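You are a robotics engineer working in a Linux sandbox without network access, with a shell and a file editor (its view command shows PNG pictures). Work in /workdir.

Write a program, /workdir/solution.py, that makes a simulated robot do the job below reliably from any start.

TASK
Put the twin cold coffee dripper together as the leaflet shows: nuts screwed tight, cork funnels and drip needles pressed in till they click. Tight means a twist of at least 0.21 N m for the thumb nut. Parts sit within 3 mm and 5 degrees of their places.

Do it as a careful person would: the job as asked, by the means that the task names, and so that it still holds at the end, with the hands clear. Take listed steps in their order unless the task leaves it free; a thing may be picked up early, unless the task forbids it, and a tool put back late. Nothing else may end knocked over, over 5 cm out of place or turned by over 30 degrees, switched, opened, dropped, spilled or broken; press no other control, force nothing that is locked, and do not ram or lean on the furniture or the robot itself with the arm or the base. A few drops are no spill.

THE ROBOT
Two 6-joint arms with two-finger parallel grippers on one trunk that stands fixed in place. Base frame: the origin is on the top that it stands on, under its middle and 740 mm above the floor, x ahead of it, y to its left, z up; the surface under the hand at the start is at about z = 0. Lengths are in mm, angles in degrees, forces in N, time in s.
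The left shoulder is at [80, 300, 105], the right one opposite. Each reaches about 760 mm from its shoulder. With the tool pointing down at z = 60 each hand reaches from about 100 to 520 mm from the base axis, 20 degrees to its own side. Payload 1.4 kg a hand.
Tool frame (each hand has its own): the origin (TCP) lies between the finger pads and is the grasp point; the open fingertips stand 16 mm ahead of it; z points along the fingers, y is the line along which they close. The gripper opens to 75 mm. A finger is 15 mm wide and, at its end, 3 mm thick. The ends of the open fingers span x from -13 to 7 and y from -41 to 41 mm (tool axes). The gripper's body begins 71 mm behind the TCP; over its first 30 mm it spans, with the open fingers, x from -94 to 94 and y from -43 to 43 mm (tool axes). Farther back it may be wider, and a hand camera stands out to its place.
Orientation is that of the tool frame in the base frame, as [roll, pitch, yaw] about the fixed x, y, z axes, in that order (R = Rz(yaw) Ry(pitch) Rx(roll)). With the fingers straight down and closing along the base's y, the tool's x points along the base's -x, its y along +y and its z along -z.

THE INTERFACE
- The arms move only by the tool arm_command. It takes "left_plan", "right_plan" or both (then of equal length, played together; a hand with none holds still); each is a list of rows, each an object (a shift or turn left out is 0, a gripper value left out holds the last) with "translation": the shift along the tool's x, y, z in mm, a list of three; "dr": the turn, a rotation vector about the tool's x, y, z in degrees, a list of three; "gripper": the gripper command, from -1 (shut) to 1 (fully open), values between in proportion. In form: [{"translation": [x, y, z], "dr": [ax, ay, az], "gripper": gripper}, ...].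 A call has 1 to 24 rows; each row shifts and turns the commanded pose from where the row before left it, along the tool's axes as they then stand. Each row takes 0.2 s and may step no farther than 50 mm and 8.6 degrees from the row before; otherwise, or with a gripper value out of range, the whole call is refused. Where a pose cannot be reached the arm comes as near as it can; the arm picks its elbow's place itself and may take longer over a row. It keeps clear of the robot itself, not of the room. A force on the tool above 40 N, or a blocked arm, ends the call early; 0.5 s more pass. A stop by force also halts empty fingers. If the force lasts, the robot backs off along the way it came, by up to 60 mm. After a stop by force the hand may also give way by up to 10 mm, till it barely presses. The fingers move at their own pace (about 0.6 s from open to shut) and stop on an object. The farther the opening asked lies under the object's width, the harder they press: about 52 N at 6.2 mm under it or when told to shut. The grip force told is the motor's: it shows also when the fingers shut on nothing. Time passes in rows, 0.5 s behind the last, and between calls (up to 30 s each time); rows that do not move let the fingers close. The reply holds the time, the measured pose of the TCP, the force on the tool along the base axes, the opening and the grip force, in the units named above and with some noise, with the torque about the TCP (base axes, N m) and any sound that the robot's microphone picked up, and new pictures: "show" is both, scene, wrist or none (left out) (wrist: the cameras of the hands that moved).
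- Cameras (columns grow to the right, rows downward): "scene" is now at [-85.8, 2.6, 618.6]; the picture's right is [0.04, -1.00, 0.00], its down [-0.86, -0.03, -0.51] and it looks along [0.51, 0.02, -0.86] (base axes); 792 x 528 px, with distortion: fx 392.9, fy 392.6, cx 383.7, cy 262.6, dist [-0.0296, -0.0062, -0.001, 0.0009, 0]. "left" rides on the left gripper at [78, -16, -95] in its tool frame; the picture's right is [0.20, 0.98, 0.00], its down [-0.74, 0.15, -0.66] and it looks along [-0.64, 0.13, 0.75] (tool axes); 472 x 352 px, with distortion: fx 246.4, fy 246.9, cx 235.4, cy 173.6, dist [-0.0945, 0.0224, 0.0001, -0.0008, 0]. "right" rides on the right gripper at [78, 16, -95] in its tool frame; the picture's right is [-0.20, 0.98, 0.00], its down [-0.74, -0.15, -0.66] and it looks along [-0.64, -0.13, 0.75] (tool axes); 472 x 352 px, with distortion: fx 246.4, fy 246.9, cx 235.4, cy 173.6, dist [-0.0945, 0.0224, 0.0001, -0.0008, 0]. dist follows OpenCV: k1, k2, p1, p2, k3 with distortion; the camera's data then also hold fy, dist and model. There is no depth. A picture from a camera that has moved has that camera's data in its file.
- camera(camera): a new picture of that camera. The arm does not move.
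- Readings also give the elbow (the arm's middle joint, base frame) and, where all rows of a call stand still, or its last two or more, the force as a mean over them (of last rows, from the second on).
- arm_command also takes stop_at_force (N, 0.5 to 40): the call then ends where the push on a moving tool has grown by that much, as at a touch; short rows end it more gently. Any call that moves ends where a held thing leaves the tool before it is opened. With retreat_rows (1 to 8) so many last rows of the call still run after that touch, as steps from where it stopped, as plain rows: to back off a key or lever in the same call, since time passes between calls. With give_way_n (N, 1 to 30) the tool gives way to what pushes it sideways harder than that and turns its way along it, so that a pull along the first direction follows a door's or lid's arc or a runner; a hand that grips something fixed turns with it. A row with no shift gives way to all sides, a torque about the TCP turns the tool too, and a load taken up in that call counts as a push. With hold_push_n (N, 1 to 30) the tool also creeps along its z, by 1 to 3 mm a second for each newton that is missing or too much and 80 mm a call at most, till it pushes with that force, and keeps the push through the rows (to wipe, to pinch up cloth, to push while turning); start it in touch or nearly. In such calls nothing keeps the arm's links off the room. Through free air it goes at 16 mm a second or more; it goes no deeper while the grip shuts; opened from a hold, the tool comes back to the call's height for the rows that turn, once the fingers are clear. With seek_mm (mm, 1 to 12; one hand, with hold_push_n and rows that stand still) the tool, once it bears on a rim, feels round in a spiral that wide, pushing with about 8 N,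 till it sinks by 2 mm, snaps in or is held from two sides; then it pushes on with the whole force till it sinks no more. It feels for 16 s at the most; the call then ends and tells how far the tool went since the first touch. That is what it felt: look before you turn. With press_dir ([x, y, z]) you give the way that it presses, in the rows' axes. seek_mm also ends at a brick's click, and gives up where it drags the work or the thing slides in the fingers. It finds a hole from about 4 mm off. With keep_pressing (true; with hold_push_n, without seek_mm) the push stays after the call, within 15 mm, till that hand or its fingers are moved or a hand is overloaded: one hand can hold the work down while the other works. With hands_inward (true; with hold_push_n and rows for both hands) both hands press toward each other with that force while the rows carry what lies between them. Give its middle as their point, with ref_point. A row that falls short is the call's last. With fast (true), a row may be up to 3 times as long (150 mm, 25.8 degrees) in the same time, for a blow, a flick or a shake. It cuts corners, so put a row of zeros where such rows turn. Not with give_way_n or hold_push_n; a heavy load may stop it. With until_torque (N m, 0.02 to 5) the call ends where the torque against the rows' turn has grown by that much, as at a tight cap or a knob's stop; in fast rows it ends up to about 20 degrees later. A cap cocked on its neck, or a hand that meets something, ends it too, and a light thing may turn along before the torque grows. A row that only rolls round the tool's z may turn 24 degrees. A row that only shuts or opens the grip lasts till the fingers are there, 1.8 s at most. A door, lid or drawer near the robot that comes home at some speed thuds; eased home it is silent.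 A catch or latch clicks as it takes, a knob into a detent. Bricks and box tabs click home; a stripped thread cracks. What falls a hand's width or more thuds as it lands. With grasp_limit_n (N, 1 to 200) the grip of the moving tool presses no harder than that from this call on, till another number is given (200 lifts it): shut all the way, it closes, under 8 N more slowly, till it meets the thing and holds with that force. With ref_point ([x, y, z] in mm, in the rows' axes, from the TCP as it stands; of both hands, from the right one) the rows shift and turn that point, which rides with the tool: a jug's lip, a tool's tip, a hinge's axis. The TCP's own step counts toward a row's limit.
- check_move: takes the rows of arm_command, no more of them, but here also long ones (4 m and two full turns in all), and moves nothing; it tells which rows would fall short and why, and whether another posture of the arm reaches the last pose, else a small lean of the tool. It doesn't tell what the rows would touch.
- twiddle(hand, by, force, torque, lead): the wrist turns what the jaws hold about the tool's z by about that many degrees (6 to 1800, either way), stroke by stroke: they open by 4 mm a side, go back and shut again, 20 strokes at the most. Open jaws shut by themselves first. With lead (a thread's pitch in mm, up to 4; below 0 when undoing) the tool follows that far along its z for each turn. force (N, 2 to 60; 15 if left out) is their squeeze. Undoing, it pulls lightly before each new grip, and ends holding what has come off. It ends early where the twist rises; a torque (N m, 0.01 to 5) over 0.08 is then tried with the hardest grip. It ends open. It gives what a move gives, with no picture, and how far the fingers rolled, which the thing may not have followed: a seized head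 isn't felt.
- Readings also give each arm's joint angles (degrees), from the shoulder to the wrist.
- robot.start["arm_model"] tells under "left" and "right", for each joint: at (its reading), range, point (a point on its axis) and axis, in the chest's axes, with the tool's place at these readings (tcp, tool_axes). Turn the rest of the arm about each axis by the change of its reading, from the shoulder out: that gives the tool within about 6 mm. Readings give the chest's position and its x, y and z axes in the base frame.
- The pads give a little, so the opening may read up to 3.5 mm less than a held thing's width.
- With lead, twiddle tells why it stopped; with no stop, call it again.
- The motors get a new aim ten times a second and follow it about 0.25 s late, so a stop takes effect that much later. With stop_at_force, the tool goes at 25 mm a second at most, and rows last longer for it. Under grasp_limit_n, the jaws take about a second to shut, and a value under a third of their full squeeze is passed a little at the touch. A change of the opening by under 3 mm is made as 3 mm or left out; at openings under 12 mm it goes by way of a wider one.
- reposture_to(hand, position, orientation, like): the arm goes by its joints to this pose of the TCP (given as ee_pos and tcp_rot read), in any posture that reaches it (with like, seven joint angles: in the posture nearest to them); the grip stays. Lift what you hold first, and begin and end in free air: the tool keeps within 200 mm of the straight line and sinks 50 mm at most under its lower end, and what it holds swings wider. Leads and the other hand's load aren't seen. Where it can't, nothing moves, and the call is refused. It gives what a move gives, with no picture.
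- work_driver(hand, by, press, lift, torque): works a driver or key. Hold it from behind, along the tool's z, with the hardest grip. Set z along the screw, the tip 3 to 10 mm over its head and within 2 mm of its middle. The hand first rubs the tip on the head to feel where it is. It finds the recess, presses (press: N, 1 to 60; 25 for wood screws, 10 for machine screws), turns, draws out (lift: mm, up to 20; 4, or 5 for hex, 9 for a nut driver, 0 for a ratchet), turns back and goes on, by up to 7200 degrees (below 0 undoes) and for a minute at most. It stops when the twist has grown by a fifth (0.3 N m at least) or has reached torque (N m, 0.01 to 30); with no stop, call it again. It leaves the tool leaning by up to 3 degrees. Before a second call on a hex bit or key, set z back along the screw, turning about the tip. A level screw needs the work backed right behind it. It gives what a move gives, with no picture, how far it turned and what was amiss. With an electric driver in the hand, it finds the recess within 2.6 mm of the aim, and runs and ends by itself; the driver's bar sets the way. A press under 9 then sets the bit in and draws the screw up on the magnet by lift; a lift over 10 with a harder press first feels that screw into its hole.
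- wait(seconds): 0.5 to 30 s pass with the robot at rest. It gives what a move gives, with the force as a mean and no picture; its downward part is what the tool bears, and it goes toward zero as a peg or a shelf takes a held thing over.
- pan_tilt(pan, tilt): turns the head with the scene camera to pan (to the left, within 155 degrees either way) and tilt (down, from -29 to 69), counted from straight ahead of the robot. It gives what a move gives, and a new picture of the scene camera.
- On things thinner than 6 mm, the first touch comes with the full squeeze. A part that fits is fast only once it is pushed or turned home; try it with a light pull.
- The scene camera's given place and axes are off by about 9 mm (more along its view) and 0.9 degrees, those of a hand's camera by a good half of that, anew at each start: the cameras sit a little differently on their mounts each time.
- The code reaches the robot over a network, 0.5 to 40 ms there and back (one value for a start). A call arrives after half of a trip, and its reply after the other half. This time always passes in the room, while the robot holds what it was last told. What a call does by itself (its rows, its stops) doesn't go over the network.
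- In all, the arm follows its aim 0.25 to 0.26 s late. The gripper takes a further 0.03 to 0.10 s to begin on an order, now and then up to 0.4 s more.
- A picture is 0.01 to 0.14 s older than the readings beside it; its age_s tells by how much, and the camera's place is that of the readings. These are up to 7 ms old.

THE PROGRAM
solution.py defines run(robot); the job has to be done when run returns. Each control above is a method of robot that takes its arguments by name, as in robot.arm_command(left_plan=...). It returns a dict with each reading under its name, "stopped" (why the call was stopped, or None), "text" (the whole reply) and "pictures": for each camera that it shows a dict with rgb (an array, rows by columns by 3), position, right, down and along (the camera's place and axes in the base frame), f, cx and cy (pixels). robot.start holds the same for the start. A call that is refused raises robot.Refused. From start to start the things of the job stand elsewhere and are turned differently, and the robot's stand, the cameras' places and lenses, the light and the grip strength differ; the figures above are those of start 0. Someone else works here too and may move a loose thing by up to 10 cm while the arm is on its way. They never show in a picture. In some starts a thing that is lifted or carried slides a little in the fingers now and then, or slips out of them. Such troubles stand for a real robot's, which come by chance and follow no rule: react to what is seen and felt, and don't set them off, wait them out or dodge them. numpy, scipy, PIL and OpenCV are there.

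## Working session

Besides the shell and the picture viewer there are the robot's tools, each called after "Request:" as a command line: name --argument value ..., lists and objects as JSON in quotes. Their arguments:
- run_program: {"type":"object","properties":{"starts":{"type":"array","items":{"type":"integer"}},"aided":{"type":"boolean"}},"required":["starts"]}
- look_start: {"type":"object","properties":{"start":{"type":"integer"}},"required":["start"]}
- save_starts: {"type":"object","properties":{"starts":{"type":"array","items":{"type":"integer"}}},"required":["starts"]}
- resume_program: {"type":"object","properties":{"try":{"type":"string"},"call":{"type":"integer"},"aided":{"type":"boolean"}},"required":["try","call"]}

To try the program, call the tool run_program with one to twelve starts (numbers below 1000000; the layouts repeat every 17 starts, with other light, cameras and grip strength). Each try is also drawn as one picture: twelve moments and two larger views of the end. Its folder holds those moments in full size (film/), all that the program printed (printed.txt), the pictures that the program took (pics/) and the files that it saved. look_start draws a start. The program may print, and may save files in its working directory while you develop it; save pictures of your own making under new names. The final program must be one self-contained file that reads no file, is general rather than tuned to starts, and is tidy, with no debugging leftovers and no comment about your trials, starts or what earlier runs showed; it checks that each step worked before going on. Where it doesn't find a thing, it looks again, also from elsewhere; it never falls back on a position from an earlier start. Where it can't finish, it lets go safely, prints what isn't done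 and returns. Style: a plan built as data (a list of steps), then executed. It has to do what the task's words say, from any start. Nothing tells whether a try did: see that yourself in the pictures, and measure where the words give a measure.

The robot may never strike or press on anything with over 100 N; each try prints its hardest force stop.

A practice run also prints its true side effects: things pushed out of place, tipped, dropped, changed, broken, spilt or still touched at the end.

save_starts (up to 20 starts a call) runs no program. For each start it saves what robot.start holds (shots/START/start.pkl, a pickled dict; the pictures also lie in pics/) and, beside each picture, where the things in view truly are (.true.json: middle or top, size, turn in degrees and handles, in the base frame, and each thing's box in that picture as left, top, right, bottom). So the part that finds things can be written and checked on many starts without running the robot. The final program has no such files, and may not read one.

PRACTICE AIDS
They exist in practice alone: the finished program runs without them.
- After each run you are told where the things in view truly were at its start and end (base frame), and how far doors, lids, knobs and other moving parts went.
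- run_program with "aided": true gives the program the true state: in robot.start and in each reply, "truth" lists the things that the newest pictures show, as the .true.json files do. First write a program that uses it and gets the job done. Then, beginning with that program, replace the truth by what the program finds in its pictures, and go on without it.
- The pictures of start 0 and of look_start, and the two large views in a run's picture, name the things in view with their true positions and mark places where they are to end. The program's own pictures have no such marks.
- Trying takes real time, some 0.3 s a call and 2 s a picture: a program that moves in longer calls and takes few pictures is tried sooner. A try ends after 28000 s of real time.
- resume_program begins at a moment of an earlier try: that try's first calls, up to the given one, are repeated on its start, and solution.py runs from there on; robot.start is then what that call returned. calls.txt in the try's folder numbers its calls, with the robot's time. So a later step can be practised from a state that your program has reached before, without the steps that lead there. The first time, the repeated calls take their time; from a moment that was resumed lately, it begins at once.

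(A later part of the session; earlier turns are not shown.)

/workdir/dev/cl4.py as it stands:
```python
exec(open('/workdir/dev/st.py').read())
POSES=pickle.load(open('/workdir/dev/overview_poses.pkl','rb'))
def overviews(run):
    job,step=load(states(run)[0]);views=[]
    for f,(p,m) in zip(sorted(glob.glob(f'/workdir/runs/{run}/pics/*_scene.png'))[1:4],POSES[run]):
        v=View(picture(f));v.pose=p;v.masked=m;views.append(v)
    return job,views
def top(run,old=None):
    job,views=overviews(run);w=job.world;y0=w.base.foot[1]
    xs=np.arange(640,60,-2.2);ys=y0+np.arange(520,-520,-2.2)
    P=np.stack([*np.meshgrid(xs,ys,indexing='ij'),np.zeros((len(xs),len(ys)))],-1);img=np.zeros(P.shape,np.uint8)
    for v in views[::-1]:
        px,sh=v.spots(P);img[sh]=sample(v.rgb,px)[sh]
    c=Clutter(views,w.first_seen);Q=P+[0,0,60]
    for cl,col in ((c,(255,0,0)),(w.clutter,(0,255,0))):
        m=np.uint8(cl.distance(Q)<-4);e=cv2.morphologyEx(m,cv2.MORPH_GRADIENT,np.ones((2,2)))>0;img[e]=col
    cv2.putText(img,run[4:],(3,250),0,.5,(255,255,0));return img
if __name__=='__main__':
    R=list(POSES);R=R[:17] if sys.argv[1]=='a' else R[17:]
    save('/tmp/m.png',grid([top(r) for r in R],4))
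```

```bash
cd /workdir && cat src/d_*.py src/g_*.py
```

```text
# ---------------------------------------------------------------------------
# The arms
# ---------------------------------------------------------------------------
class Trouble(Exception):
    """A step did not go as planned."""


class DeadEnd(Trouble):
    """A step cannot be done, and trying it again would not help."""


FULL_OPENING = 75.0
JOINT_LEVER = np.radians([450, 450, 400, 260, 200, 100])  # mm that the hand moves for a degree
JOINT_FLEX = np.array([0, 0.06, 0.04, 0.7, 0.7, 0])  # degrees per N m that the motors do not see
TRAVEL_POSTURE = np.array([0.0, -30.0, 90.0, 78.0, 0.0, 0.0])

# The left hand's camera and fingers in its tool frame; the right hand is their mirror image.
CAMERA_MOUNT = shift(77.85, -16.15, -95.2)
CAMERA_MOUNT[:3, :3] = Rotation.from_matrix([[0.2028, -0.7388, -0.6426], [0.9792, 0.1535, 0.1326], [0, -0.6561, 0.7546]]).as_matrix()
FINGER_HULL = np.array([[5.5, 0, 16.5], [5.5, 3, 16.5], [5.7, 7.7, -12], [6, 25, -52], [6, 25, -74], [-60, 25, -64],
                        [-60, 3, -46], [-8.5, 3, 12.5], [-8.5, 0, 12.5], [-60, 0, -46], [-60, 0, -64], [6, 0, -64]])
FINGER_OUTLINES = {
    -1: [[(5.4, -2.8, 16.15), (5.7, -7.65, -11.8), (5.85, -25.2, -54.2), (6.1, -25, -62.1), (-59.7, -24.8, -62.4)],
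         [(5.4, -2.8, 16.15), (3.8, -0.3, 17.5), (-9.3, 0.3, 10.6), (-60, -3.1, -46.2)]],
    1: [[(4.5, 0.3, 15.85), (5.2, 3, 16.2), (5.5, 7.7, -11.5), (4.9, 23.8, -48.5), (3.5, 25.4, -73.85)],
        [(4.5, 0.3, 15.85), (-6.7, -0.4, 13.7), (-52.1, 2, -37.55)],
        [(6.7, -34.7, -64.4), (7.15, -22.8, -64.4)], [(-2.2, -35.5, -64.3), (-20, -35.3, -63.9)]],
}
LINK_BALLS = {
    1: [(0, 0, z, 46) for z in (0, 40, 80, 125, 170, 215, 264)],
    2: [(-40, 0, 40, 44)] + [(-60, 0, z, 36) for z in (85, 125, 165, 205)],
    3: [(0, 0, 0, 42), (0, 0, 40, 42)],
    5: [(0, 0, 0, 42), (0, 0, 40, 40)],
}
HAND_BALLS = [(x, y, -82, 21) for x in (-76, -44, -12) for y in (-26, 0, 26)]


def polyline(corners, spacing):
    return np.vstack([segment(a, b, spacing) for a, b in zip(corners, corners[1:])])


@dataclass(eq=False)
class Fingers:
    """The outline of a hand's own fingers, as a thing that edges can be fitted to."""
    lines: np.ndarray
    pose: np.ndarray
    foot = np.zeros(3)

    def edges(self, eye, spacing):
        return apply(self.pose, self.lines[:, :3]), self.lines[:, 3:] @ self.pose[:3, :3].T


class Arm:
    """One arm: where its hand truly is, given what the motors read, and how to move it."""

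    # Joint offsets, shift and tilt of the arm's foot, joint flex beyond the usual, shift of the hand.
    ERROR_SPREAD = np.array([0.5, 0.5, 0.5, 4, 4, 4, 8, 8, 5, 0.4, 0.4, 0.4, 0.04, 0.04, 0.3, 0.3, 3, 3, 3])

    def __init__(self, robot, name):
        self.robot, self.name, self.side = robot, name, SIDES[name]
        self.mount = np.diag([1.0, self.side, 1.0, 1.0]) @ CAMERA_MOUNT @ np.diag([self.side, 1.0, 1.0, 1.0])
        self.errors = np.zeros(len(self.ERROR_SPREAD))
        self.load = None
        self.hold = None  # how the load is held
        self.grip = None  # pose of the load in the tool frame
        self.bias = np.zeros(6)  # by how much the aim has to lead for the joints to arrive
        self.clicked = False
        self.shunned = []  # postures at which something went wrong
        self.read(robot.start)
        self.aim = self.joints

    # -- where the hand is --------------------------------------------------

    def read(self, reply):
        tool = shift(*reply[f"{self.name}_ee_pos"])
        tool[:3, :3] = Rotation.from_euler("xyz", reply[f"{self.name}_tcp_rot"], degrees=True).as_matrix()
        self.joints = inverse_kinematics(tool, self.side, slack=np.inf)
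        self.opening = reply[f"{self.name}_grip_width"]
        self.twist = reply[f"{self.name}_moment"][Z]
        self.reply = reply
        self.clicked |= "snap" in str(reply.get("heard"))
        if self.load:
            self.load.pose = self.tool() @ self.grip
        return reply

    def footing(self):
        return nudge(self.errors[6:12], np.array([LINKS[0][0, 3], self.side * ARM_SPACING, 0]))

    def camera(self, joints):
        return self.tool(joints) @ self.mount

    def misreading(self, joints):
        """By how much the joints truly stand beyond their readings."""
        return self.errors[:6] + (JOINT_FLEX + np.r_[0, self.errors[12:16], 0]) * weight_torques(joints)

    def links(self, joints):
        footing = self.footing()
        links = [footing @ pose for pose in link_poses(joints + self.misreading(joints), self.side)]
        return links[:6] + [links[6] @ shift(*self.errors[16:])]

    def tool(self, joints=None):
        return self.links(self.joints if joints is None else joints)[-1]

    def joints_for(self, tool):
        joints = inverse_kinematics(inv(self.footing()) @ tool @ shift(*-self.errors[16:]), self.side)
        return joints - self.misreading(joints - self.misreading(joints))

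    def margin(self, joints):
        """Degrees left to the nearest joint limit, also for the elbow as it truly stands: stretched, it spoils the readings."""
        elbow = inverse_kinematics(self.tool(joints), self.side)[..., 2]
        return np.minimum(joint_margin(joints), np.nan_to_num(elbow, nan=-99.0) - JOINT_RANGE[2, 0])

    def leaning_out(self, tools, angles, pivot):
        """Tool poses turned about a point of the tool, so that the fingers point further away from the arm's foot."""
        wrist = (tools @ inv(WRIST_TO_TCP))[..., :3, 3]
        outward = turn(Z, np.degrees(np.arctan2(wrist[..., 1] - self.side * ARM_SPACING, wrist[..., 0] - LINKS[0][0, 3])))
        about = tools @ shift(*pivot)
        about[..., :3, :3] = (outward @ turn(Y, -angles) @ inv(outward) @ about)[..., :3, :3]
        return about @ inv(shift(*pivot))

    def eased(self, tools, most, pivot):
        """Tool poses leaning out by as much as keeps the wrist off its stop."""
        excess = np.nan_to_num(self.joints_for(tools)[..., 3]) - (JOINT_RANGE[3, 1] - 3)
        return self.leaning_out(tools, np.clip(excess, 0, most), pivot)

    def jacobian(self, joints, point):
        """For a degree of each joint, the shift (mm) of a point of the tool and the tool's turn (degrees)."""
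        *links, tool = self.links(joints)
        axes = np.stack([link[..., :3, axis] for link, axis in zip(links, JOINT_AXES)], -2)
        levers = np.stack([(tool @ shift(*point) - link)[..., :3, 3] for link in links], -2)
        return np.concatenate([np.radians(np.cross(axes, levers)), axes], -1)

    def give(self, joints, point):
        """By how much the joints' aim has to lead for a point of the tool to press down with one newton."""
        return -np.degrees(self.jacobian(joints, point)[..., 2]) * (1 / JOINT_STIFFNESS + JOINT_FLEX / 1000)

    def finger_points(self, corners, sign, opening):
        return (np.asarray(corners, float) + [0, sign * opening / 2, 0]) * [1, self.side, 1]

    def body_balls(self):
        """Balls (x, y, z, radius) that cover the whole arm as it stands."""
        links, hand = self.links(self.joints), self.hand_balls(self.opening)
        parts = [(links[link], np.array(balls, float)) for link, balls in LINK_BALLS.items()] + [(links[6], hand[hand[:, 3] > 0])]
        parts.append((links[6], np.array([(x, y, z, 30) for x, z in ((-5, -8), (-20, -45)) for y in (-35, 35)], float)))
        parts.append((links[0], np.array([(0, 0, 25, 44), (8, 0, 65, 48)], float)))
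        return np.vstack([np.c_[apply(pose, balls[:, :3]), balls[:, 3]] for pose, balls in parts])

    def hand_balls(self, opening):
        """Balls (x, y, z, radius) in the tool frame that cover the gripper and its camera."""
        outline = np.vstack([FINGER_HULL, polyline([*FINGER_HULL, FINGER_HULL[0]], 7)[:, :3]])
        fingers = np.vstack([self.finger_points(outline * [1, sign, 1], sign, opening) for sign in (1, -1)])
        stalk = np.linspace(self.mount[:3, 3], [0, 0, -110], 5)
        return np.vstack([np.c_[fingers, np.zeros(len(fingers))], HAND_BALLS, np.c_[stalk, [16, 9, 9, 9, 9]]])

    # -- pictures -------------------------------------------------------------

    def view(self, reply=None):
        """The hand camera's picture, from the given reply or newly taken, with the fingers masked."""
        reply = reply or self.robot.camera(camera=self.name)
        view = View(reply["pictures"][self.name], self)
        view.pose = self.mount
        for sign in (1, -1):
            view.mask_hull(self.finger_points(FINGER_HULL * [1, sign, 1], sign, self.opening), 2)
        view.mask_hull(np.array([(x, y, z) for x in (-70, 7) for y in (-60, 60) for z in (-70, -74)], float), 3)
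        view.screen = (shift(x=-8) @ self.mount)[X]
        view.reading, view.pose = self.joints, self.camera(self.joints)
        return view

    def find_camera_mount(self, reply):
        """Fit the camera's place on the hand to the outline of the open fingers; tells whether that worked."""
        lines = np.vstack([polyline(self.finger_points(corners, sign, self.opening), 2.0)
                           for sign, outlines in FINGER_OUTLINES.items() for corners in outlines])
        view, fingers = View(reply["pictures"][self.name]), Fingers(lines, np.eye(4))
        view.pose = self.mount
        align([view], [fingers], [], self.mount, [5, 5, 5, 0.4, 0.4, 0.4], (4, 3, 2, 2, 1.5, 1.5), search=True)
        found = view.agreement(fingers, [])[0] > 0.75
        if found:
            self.mount = inv(fingers.pose) @ self.mount
        return found

    # -- moving ---------------------------------------------------------------

    def follow(self, waypoints, opening=None, rest=1, pace=1.0, **options):
        """Send the joints' aim through the waypoints. Returns the last reply."""
        aims = [self.aim]
        for waypoint in within_range(waypoints):
            start, count = aims[-1], 1
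            while not fits_rows(link_poses(np.linspace(start, waypoint, count + 1), self.side)[-1], pace):
                count += 1 + count // 8
            aims += list(np.linspace(start, waypoint, count + 1)[1:])
        return self.send(aims[1:] + [aims[-1]] * rest, {} if opening is None else {0: opening}, **options)

    def send(self, aims, openings, show="none", **options):
        """Send one row for each aim of the joints; openings maps the number of a row to the opening asked from there on."""
        aims = within_range(aims)
        poses = link_poses(np.array([self.aim, *aims]), self.side)[-1]
        steps = inv(poses[:-1]) @ poses[1:]
        rows = [{"translation": step[:3, 3].tolist(), "dr": spin.tolist()} for step, spin in zip(steps, rotation_vector(steps))]
        for number, opening in openings.items():
            rows[number]["gripper"] = float(np.clip(2 * opening / FULL_OPENING - 1, -1, 1))
        for first in range(0, len(rows), 24):
            last = min(first + 24, len(rows))
            reply = self.command(rows[first:last], show=show if last == len(rows) else "none", **options)
            self.aim = aims[last - 1]
        return reply

    def command(self, rows, **options):
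        try:
            reply = self.read(self.robot.arm_command(**{f"{self.name}_plan": rows}, **options))
        except self.robot.Refused as refusal:
            raise Trouble(f"the {self.name} arm refused to move: {refusal}") from refusal
        if "out of reach" in reply["text"]:
            self.shunned.append(self.joints)
            raise Trouble(f"the {self.name} arm fell short")
        if reply["stopped"]:
            raise Trouble(f"the {self.name} arm was {reply['stopped']}")
        return reply

    def resync(self, joints=None):
        """Give the arm an absolute aim, which rows alone cannot."""
        joints = self.joints if joints is None else joints
        pose = link_poses(joints, self.side)[-1]
        angles = Rotation.from_matrix(pose[:3, :3]).as_euler("xyz", degrees=True)
        try:
            self.read(self.robot.reposture_to(hand=self.name, position=pose[:3, 3].tolist(), orientation=angles.tolist(),
                                              like=self.reply[f"{self.name}_joint angles"]))
            self.aim = joints
        except self.robot.Refused:
            self.aim = self.joints

    def glide(self, tools, rest=0, **options):
        """Move through nearby tool poses, one row each."""
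        joints = self.joints_for(np.array(tools))
        if joint_margin(joints).min() < -3:
            raise Trouble(f"the {self.name} arm does not reach there")
        return self.follow(joints + self.bias, rest=rest, **options)

    def learn_bias(self, tool, gain):
        self.bias = np.clip(self.bias + gain * (self.joints_for(tool) - self.joints), -3, 3)

    def settle(self, tool, tolerance=1.5):
        """Creep up on a tool pose in free air."""
        for most in (22, 9, 9):  # at first the joints' friction alone may hold the hand up
            error = self.tool()[:3, 3] - tool[:3, 3]
            DEV("settle", error, self.reply[f"{self.name}_contact_force"])
            if norm(error / [1, 1, 1.5]) < tolerance:
                return
            if error[2] > most:
                self.shunned.append(self.joints)
                raise Trouble(f"the {self.name} hand has come down on something")
            self.learn_bias(tool, 0.8)
            self.glide([tool])


class Head:
    """The scene camera on its mast."""

    ERROR_SPREAD = np.array([6, 6, 8, 0.5, 0.5, 0.5])  # shift and tilt of the camera on its mount

    def __init__(self, robot, arms):
        self.robot, self.arms = robot, arms
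        self.errors = np.zeros(6)

    def camera(self, told):
        return told @ nudge(self.errors)

    def view(self, reply):
        view = View(reply["pictures"]["scene"], self)
        view.pose = self.camera(view.reading)
        for arm in self.arms:
            view.mask_balls(arm.body_balls() + [0, 0, 0, 8])
        return view

    def look(self, pan, tilt=55.0):
        return self.view(self.robot.pan_tilt(pan=float(np.clip(pan, -80, 80)), tilt=tilt))


def within_range(joints):
    return np.clip(joints, JOINT_RANGE[:, 0] + 0.3, JOINT_RANGE[:, 1] - 0.3)


def fits_rows(poses, pace):
    steps = inv(poses[:-1]) @ poses[1:]
    return norm(steps[:, :3, 3], axis=1).max() <= 45 * pace and norm(rotation_vector(steps), axis=1).max() <= 8 * pace


# ---------------------------------------------------------------------------
# Keeping clear of things
# ---------------------------------------------------------------------------
ROBOT_BODY = [Thing("mast", standing(-40, 0), Shape([Round(52, 0, 700)]))] + [
    Thing("arm foot", standing(60, side * ARM_SPACING), Shape([Round(50, 0, 130), Block(36, 100, 0, 6)])) for side in (1, -1)]
KEEP_OUT = [Thing("mast", standing(-20, 0), Shape([Round(60, 0, 700)]))] + [  # the body as the robot guards it
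    Thing("arm foot", standing(66, side * ARM_SPACING), Shape([Round(56, 0, 110), Block(40, 115, 0, 55)])) for side in (1, -1)]
PARKED = {side: np.array([135.0 * side, 20.0, 55.0, 75.0, 0.0, 0.0]) for side in (1, -1)}
PARKED_ARMS = {side: Thing("upper arm", link_poses(PARKED[side], side)[1], Shape([Round(48, 0, 290)])) for side in (1, -1)}
SELF_GAP = 12.0  # the robot refuses to come nearer than this to its own upper arm
CLOSE_BONUS = 8.0
THINGS, BODY, CLUTTER, HAND_HEIGHT, LOAD_HEIGHT = range(5)  # the gaps that a Clearance tells
TRAVEL_ROOM = np.array([28.0, 22.0, 28.0, 112.0, 112.0])  # high enough to pass over any loose part


def gaps(points, radii, obstacles):
    """For each of a stack of point sets, the smallest gap to the obstacles, up to 60 mm."""
    gap = np.full(len(points), 60.0)
    for thing in obstacles:
        near = thing.near(points, 60 + radii)
        if near.any():
            distance = np.full(near.shape, np.inf)
            distance[near] = thing.distance(points[near])
            gap = np.minimum(gap, (distance - radii).min(1))
    return gap


class Clearance:
    """Tells how far an arm in given postures, with what it carries, stays from everything else.

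    The hand is meant to come close to the things in `close`, so its gaps to those count for more.
    The cargo, given as points in the tool frame, is not checked against its mates.
    """

    def __init__(self, arm, obstacles, clutter, opening, cargo=None, close=(), mates=()):
        self.arm, self.clutter, self.close, self.mates = arm, [clutter], list(close), mates
        self.obstacles = [thing for thing in obstacles if thing not in close and thing is not arm.load] + clutter.furniture
        self.hand, self.cargo = arm.hand_balls(opening), cargo

    def __call__(self, joints):
        flat = np.reshape(joints, (-1, 6))
        usable = joint_margin(flat) > -1
        found = np.full((len(flat), len(TRAVEL_ROOM)), -999.0)
        if usable.any():
            found[usable] = self.smallest_gaps(self.arm.links(flat[usable]))
        for posture in self.arm.shunned:
            found[:, BODY] = np.fmin(found[:, BODY], travel(flat, posture) / 2 - 15)
        return found.reshape(np.shape(joints)[:-1] + found.shape[1:])

    def smallest_gaps(self, links):
        def carried(*parts):
            points = [balls[:, :3] @ links[link][:, :3, :3].transpose(0, 2, 1) + links[link][:, None, :3, 3] for link, balls in parts]
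            return np.concatenate(points, 1), np.concatenate([balls[:, 3] for link, balls in parts])

        def lowest(points, radii):
            return (points[..., 2] - radii).min(1)

        limbs = [(link, np.array(balls, float)) for link, balls in LINK_BALLS.items()]
        held = [] if self.cargo is None else [(6, np.c_[self.cargo, np.zeros(len(self.cargo))])]
        arm, hand, front = carried((1, limbs[0][1][2:]), *limbs[1:]), carried((6, self.hand)), carried((6, self.hand), *held)
        things = [gaps(*hand, self.obstacles), gaps(*hand, self.close) + CLOSE_BONUS, gaps(*arm, self.obstacles + self.close)]
        if held:
            things.append(gaps(*carried(*held), [thing for thing in self.obstacles + self.close if thing not in self.mates]))
        along, offset = links[1][:, None, :3, 2], front[0] - links[1][:, None, :3, 3]
        beside = offset - along * np.clip((offset * along).sum(-1, keepdims=True), 0, LINKS[2][2, 3])
        body = KEEP_OUT + [PARKED_ARMS[-self.arm.side]]
        own = [(norm(beside, axis=-1) - front[1]).min(1) - LINK_BALLS[1][0][3] - SELF_GAP,
               gaps(*front, body), gaps(*carried(*limbs[1:]), body), gaps(*arm, KEEP_OUT[:1])]
        return np.c_[np.min(things, 0), np.min(own, 0), np.minimum(gaps(*front, self.clutter), gaps(*arm, self.clutter)),
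                     np.minimum(lowest(*hand), lowest(*carried(*limbs[1:]))), lowest(*front)]


def travel(a, b):
    return norm((np.asarray(a) - b) * JOINT_LEVER, axis=-1)


def find_route(start, goal, clearance, room=TRAVEL_ROOM):
    """Waypoints from one posture to another that keep room around the arm, less near both ends."""
    start_gaps, goal_gaps = clearance(np.array([start, goal])) - 1.5

    def roomy(path):
        near_ends = np.minimum(start_gaps + 0.12 * travel(path, start)[:, None], goal_gaps + 0.12 * travel(path, goal)[:, None])
        return (clearance(path) >= np.minimum(room, near_ends)).all()

    def free(a, b):
        path = np.linspace(a, b, int(travel(a, b) / 14) + 3)
        return all(roomy(path[k::3]) for k in range(3))

    if free(start, goal):
        return [goal]
    random = np.random.default_rng(0)
    raised = [np.r_[end[0], TRAVEL_POSTURE[1:]] for end in (start, goal)]
    vias = [end + share * (high - end) for share in (0.25, 0.5, 1.0) for end, high in zip((start, goal), raised)]
    vias[4:4] = [(start + goal) / 2 + share * ((raised[0] + raised[1]) - (start + goal)) / 2 for share in (0.3, 0.6)]
    trees = [[[start]], [[goal]]]
    for attempt in range(250):
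        if attempt < len(vias):
            via = vias[attempt]
        else:
            ends = random.permutation([start, goal, *raised])
            via = ends[0] + random.uniform(0, 0.7) * (ends[1] - ends[0]) + random.normal(0, [12, 10, 10, 12, 10, 15])
        if not roomy(via[None]):
            continue
        branches = []
        for tree in trees:
            nearest = sorted(tree, key=lambda branch: travel(branch[-1], via) + 40 * len(branch))[:3]
            branch = next((branch for branch in nearest if free(branch[-1], via)), None)
            if branch:
                tree.append(branch + [via])
                branches.append(branch)
        if len(branches) == 2:
            return (branches[0] + [via] + branches[1][::-1])[1:]
    if room[THINGS] > 15:
        return find_route(start, goal, clearance, room - 9)
    raise Trouble("there is no free way for the arm")


# ---------------------------------------------------------------------------
# Choosing the arm, and the way it holds a part
# ---------------------------------------------------------------------------
ANY_TURN = tuple(range(-180, 180, 10))
HALF_TURN = (0, 180)


@dataclass(frozen=True)
class Hold:
    """How the fingers take a kind of part."""
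    height: float  # of the pads on the part
    depth: float  # of that place beyond the TCP
    width: float
    opening: float  # before and after the grip
    lift: float  # how far the part comes straight up from where it lay
    leans: tuple  # of the fingers against the part's axis, the best first
    proof: float = np.inf  # how much of a picture has to speak for it before the part counts as slid
    turns: tuple = ANY_TURN  # about its axis, that leave the part the same
    heading: float = 0.0
    cant: float = 0.0  # by how much the part may hang askew above its place
    aside: float = -1.5  # of the pads' place along the tool's x

    @property
    def pads(self):
        return np.array([self.aside, 0.0, self.depth])

    def grasp(self, lean):
        """The tool's pose in the part's frame."""
        return tool_pose((0, 0, self.height), self.heading, lean) @ shift(*-self.pads)


HOLDS = {
    "flask": Hold(60, 4, 53.5, 75, 30, (15, 22, 8, 30, 38, 45, 52), 14),
    "cork": Hold(12, 10, 54.5, 75, 25, (10, 4, 16, 22), 7),
    "leg": Hold(90, 4, 15.5, 40, 22, (18, 14, 22, 10, 26, 30, 36), 4, HALF_TURN),
    "shelf": Hold(5, 10, 57.5, 75, 25, (25, 30, 20, 15, 10, 35), 15, HALF_TURN, heading=90, cant=8),
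    "nut": Hold(11, 10, 26.5, 46, 25, (22, 16, 28, 10), 9),
    "cup": Hold(56, 4, 53.5, 75, 30, (28, 22, 35, 16, 42, 50), 8),
    "filter": Hold(54, 9, 11, 34, 25, (35, 28, 42, 22, 50, 56), 5),
    "tank": Hold(62, 4, 55.5, 75, 25, (35, 42, 28, 50, 56), 22),
    "needle": Hold(81, 9, 11, 34, 30, (50, 46, 54, 58, 62, 66), 7),
    "lid": Hold(13, 10, 54.5, 75, 25, (42, 39, 45, 36), 8),
    "lying leg": Hold(75, 11, 55, 75, 22, (), turns=HALF_TURN, heading=90),
    "cork's top": Hold(20, 16.5, 26, 26, 18, (10, 4, 16, 22, 28), aside=4.5),  # the fingertips stand on it
}


def staging_leans(source, target):
    """Leans for moving a part to a handier place, which share out between both ends by how much it is tilted there."""
    middle = round((tilt_of(source) + tilt_of(target)) / 2)
    return tuple(dict.fromkeys(sign * (middle + more) for more in (10, 0, 5, 15, 20, -5, -10, 30, 38, 46, 54) for sign in (1, -1)))


def raised(pose, height):
    return shift(z=height) @ pose


@dataclass(frozen=True, eq=False)
class Berth:
    """A pose at which a part is taken or left, and what surrounds it there."""
    kind: str
    hold: Hold
    pose: np.ndarray
    lift: float  # how far the way up from there is straight
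    obstacles: list
    clutter: Clutter
    close: list = ()  # things that the fingers are meant to come close to, the part itself first
    mates: list = None  # things that the part may touch as it is put there; None where it is only taken
    force: float = 0.0  # with which it is pressed home
    choices: dict = field(default_factory=dict, init=False)  # by arm and lean

    def way_up(self, arm, grasps):
        """Postures that lead up from here: straight up by the lift, then back along the fingers to a height for travelling."""
        hold = self.hold
        heights = np.linspace(0, self.lift, int(self.lift / 9) + 2)
        straight = [arm.eased(raised(self.pose @ grasps, height), hold.cant * (height > 0), hold.pads) for height in heights]
        hanging = max(hold.height * self.pose[2, 2], 30 * (tilt_of(self.pose) > 45))
        end = np.full(grasps.shape[:-2] + (6,), np.nan)
        for extra in (0, 10, -10, 20, -20, 30):
            high = arm.leaning_out(straight[-1], extra, hold.pads)
            back = np.maximum(TRAVEL_ROOM[LOAD_HEIGHT] + hanging - high[..., 2, 3], 25) / np.maximum(-high[..., 2, 2], 0.5)
            high[..., :3, 3] -= back[..., None] * high[..., :3, 2]
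            joints = arm.joints_for(high)
            end = np.where((np.isnan(end[..., 0]) & (arm.margin(joints) > 3))[..., None], joints, end)
        postures = arm.joints_for(np.array(straight))
        return np.stack([*postures, *np.linspace(postures[-1], end, SLANT_STEPS + 1)[1:]], -2)

    def merits(self, arm, grasps):
        """How good each of some grasps, which differ by a turn about the part's axis, is; far below zero where it will not do."""
        ways = self.way_up(arm, grasps)
        pressing = ways[:, 0] + self.force * arm.give(ways[:, 0], self.hold.pads)
        margin = np.minimum(arm.margin(ways).min(1), joint_margin(pressing))
        uneven = np.abs((self.pose @ grasps)[:, Z, Y])  # one finger is lower than the other
        merits, usable = np.full(len(ways), -999.0), (margin > 2) & (uneven < 0.55)
        if usable.any():
            cargo = None if self.mates is None else apply(inv(grasps[0]), SHAPES[self.kind].surface)
            samples = ways[usable][:, [0, -SLANT_STEPS - 1, -4, -1]]
            clearance = Clearance(arm, self.obstacles, self.clutter, self.hold.opening, cargo, self.close, self.mates or ())
            things, body, room, height, _ = clearance(samples).min(1).T
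            gap = np.minimum(things, height + CLOSE_BONUS)
            awkward = np.abs(samples[:, 0, 4:]) @ [0.04, 0.03] + 25 * uneven[usable]
            merits[usable] = (np.minimum(margin[usable], 8) + np.minimum(gap, 14) + 0.5 * np.minimum(body - 20, 0) + 0.3 * np.minimum(room, 25)
                              + 0.8 * np.minimum(room, 0) - awkward - 500 * ((gap < 4) | (body < -7) | (room < -50)))
        return merits

    def best(self, arm, grasp):
        """The best way for an arm to turn a grasp about the part's axis: its merit, and the turned grasp."""
        grasps = turn(Z, np.array(self.hold.turns, float)) @ grasp
        merits = self.merits(arm, grasps)
        return merits.max(), grasps[merits.argmax()]

    def choice(self, arm, lean):
        if (arm, lean) not in self.choices:
            self.choices[arm, lean] = self.best(arm, self.hold.grasp(lean))
        return self.choices[arm, lean]

    def as_source(self):
        return replace(self, hold=HOLDS[self.kind] if tilt_of(self.pose) < 45 else self.hold, mates=None)


@dataclass(frozen=True)
class Carry:
    """One way to take a part so that it can be brought to another berth."""
    merit: float
    source: Berth = None
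    target: Berth = None
    arm: Arm = None
    grasp: np.ndarray = None


SLANT_STEPS = 5
FULL_MERIT, NO_MERIT = 29.5, -100.0  # of a berth that leaves nothing to be desired, and of one that will not do
GOOD_MERIT = 10.0  # of a carry that needs no stop on the way


def best_carry(sources, target, arms, staging=False):
    """The best way to bring one of the parts to the target, preferring the first arm; it has no arm where there is none."""
    leans = staging_leans(sources[0].pose, target.pose) if staging else target.hold.leans
    options = sorted(((0.4 if staging else 1.4) * number + 3 * rank, rank, lean) for rank in range(len(arms)) for number, lean in enumerate(leans))
    best = Carry(NO_MERIT)
    for cost, rank, lean in options:
        for source in sources if 2 * FULL_MERIT - cost > best.merit + 2 else ():
            merit, grasp = source.choice(arms[rank], lean)
            if merit + FULL_MERIT - cost > best.merit + 2:
                merit += target.choice(arms[rank], lean)[0] - cost
                best = max(best, Carry(merit, source, target, arms[rank], grasp), key=lambda carry: carry.merit)
    return best
```

```bash
cd /workdir && cat /tmp/t4.py; cat dev/sim_plan2.py; cat dev/st.py; grep -h "press\|STEP.*press" runs/047_start1[789]/log.txt | head -80
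```

```text
exec(open('/workdir/dev/st.py').read())
for run in ('043_start0','039_start1','039_start3','039_start4','039_start6','039_start7','043_start10'):
    job,_=load(states(run)[0]);w=job.world
    for step in build_plan():
        if step.action=='fit':
            th=next(t for t in w.of_kind(step.kind) if t not in w.fitted.values());th.pose=job.seat_pose(step);w.fitted[step.key]=th
        if step.action=='press':
            out=[]
            for a in job.arms:
              for force in (22,18):
                b=job.fastening_berth(step,force);best=[]
                for lean in b.hold.leans+((42,38) if step.kind=='needle' else ()):
                    g=turn(Z,np.array(ANY_TURN,float))@b.hold.grasp(lean);m=b.merits(a,g)
                    for k in np.flatnonzero(m>5):
                        j=a.joints_for(b.pose@g[k]);best.append((round(norm(a.give(j,b.hold.pads)@a.jacobian(j,np.zeros(3))[:,:3]),1),lean,round(heading_of(b.pose@g[k])),round(m[k])))
                out.append(f"{a.name[0]}{force} {' '.join(map(str,min(best))) if best else '-'}")
            print(run[4:],round(w.base.foot[1]),step.kind,step.place,' | '.join(out))
exec(open('/workdir/dev/cl4.py').read().split('def top')[0])
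# plan all carries for each layout without moving
for run in RUNS:
    job,views=overviews(run);w=job.world;w.overviews=views;w.map_clutter();out=[];t0=time.time()
    ns=len(list(job.free_spots('cup',HOLDS['cup'])))
    for step in build_plan():
        if step.action!='fit': continue
        for hop in range(4):
            src,seat=job.sources(step.kind),job.seat_berth(step)
            try: c=job.next_carry(src,seat)
            except Trouble as e: out.append(f'{step.kind}:FAIL');c=None;th=src[0].close[0];break
            th=c.source.close[0]
            if c.arm is not job.arm: job.arms.reverse()
            if c.target is seat: break
            out.append(f'{step.kind}:STAGE({c.merit:.0f})');th.pose=c.target.pose
        if c and (c.merit<30 or step.kind=='leg'): out.append(f'{step.kind}:{c.merit:.0f}/{180-tilt_of(c.grasp):.0f}')
        if step.kind=='shelf': w.things.append(Thing('shelf rest',th.pose@shift(z=-12)))
        th.pose=job.seat_pose(step);w.fitted[step.key]=th
    print(run,'spots',ns,round(time.time()-t0,1),' '.join(out),flush=True)
exec(open('/workdir/dev/inhand_data.py').read().split("if __name__")[0])
def load(f):
    job,step=Upk(open('/workdir/runs/'+f,'rb')).load();job.world.clutter.field=job.world.clutter.field.astype(float);job.world.__dict__.setdefault('searched',True);job.world.clutter.__dict__.setdefault('furniture',[])
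    for a in job.arms: a.__dict__.setdefault('hold',a.load and HOLDS[a.load.kind])
    return job,step
def states(run): return sorted([f.split('runs/')[1] for f in glob.glob(f'/workdir/runs/{run}/state_*.pkl')],key=lambda f:int(f.split('_')[-1][:-4]))
RUNS=[f'039_start{k}' for k in (1,3,4,6,7)]+[f'043_start{k}' for k in (0,2,5,8,9,10,11,12,13,14,15,16)]
STEP press the left cork state_66.pkl sim 175.3 real 280
press 19 [-2.5  -2.69 -7.37]
press 19 [-2.5  -2.89 -7.76]
press 19 [-2.56 -2.86 -8.34]
press 22 [-2.31 -3.2  -9.15]
STEP press the right cork state_94.pkl sim 221.8 real 341
press 19 [-2.12  0.17 -9.8 ]
press 19 [ -1.53  -0.3  -10.45]
press 19 [ -2.04  -0.29 -11.39]
STEP press the left needle state_554.pkl sim 1132.0 real 1773
press 19 [-1.1   1.66 -5.81]
STEP press the right needle state_605.pkl sim 1217.3 real 1907
STEP press the left cork state_93.pkl sim 250.6 real 332
press 19 [-2.41  2.58 -7.82]
press 19 [-2.62  2.28 -8.32]
```

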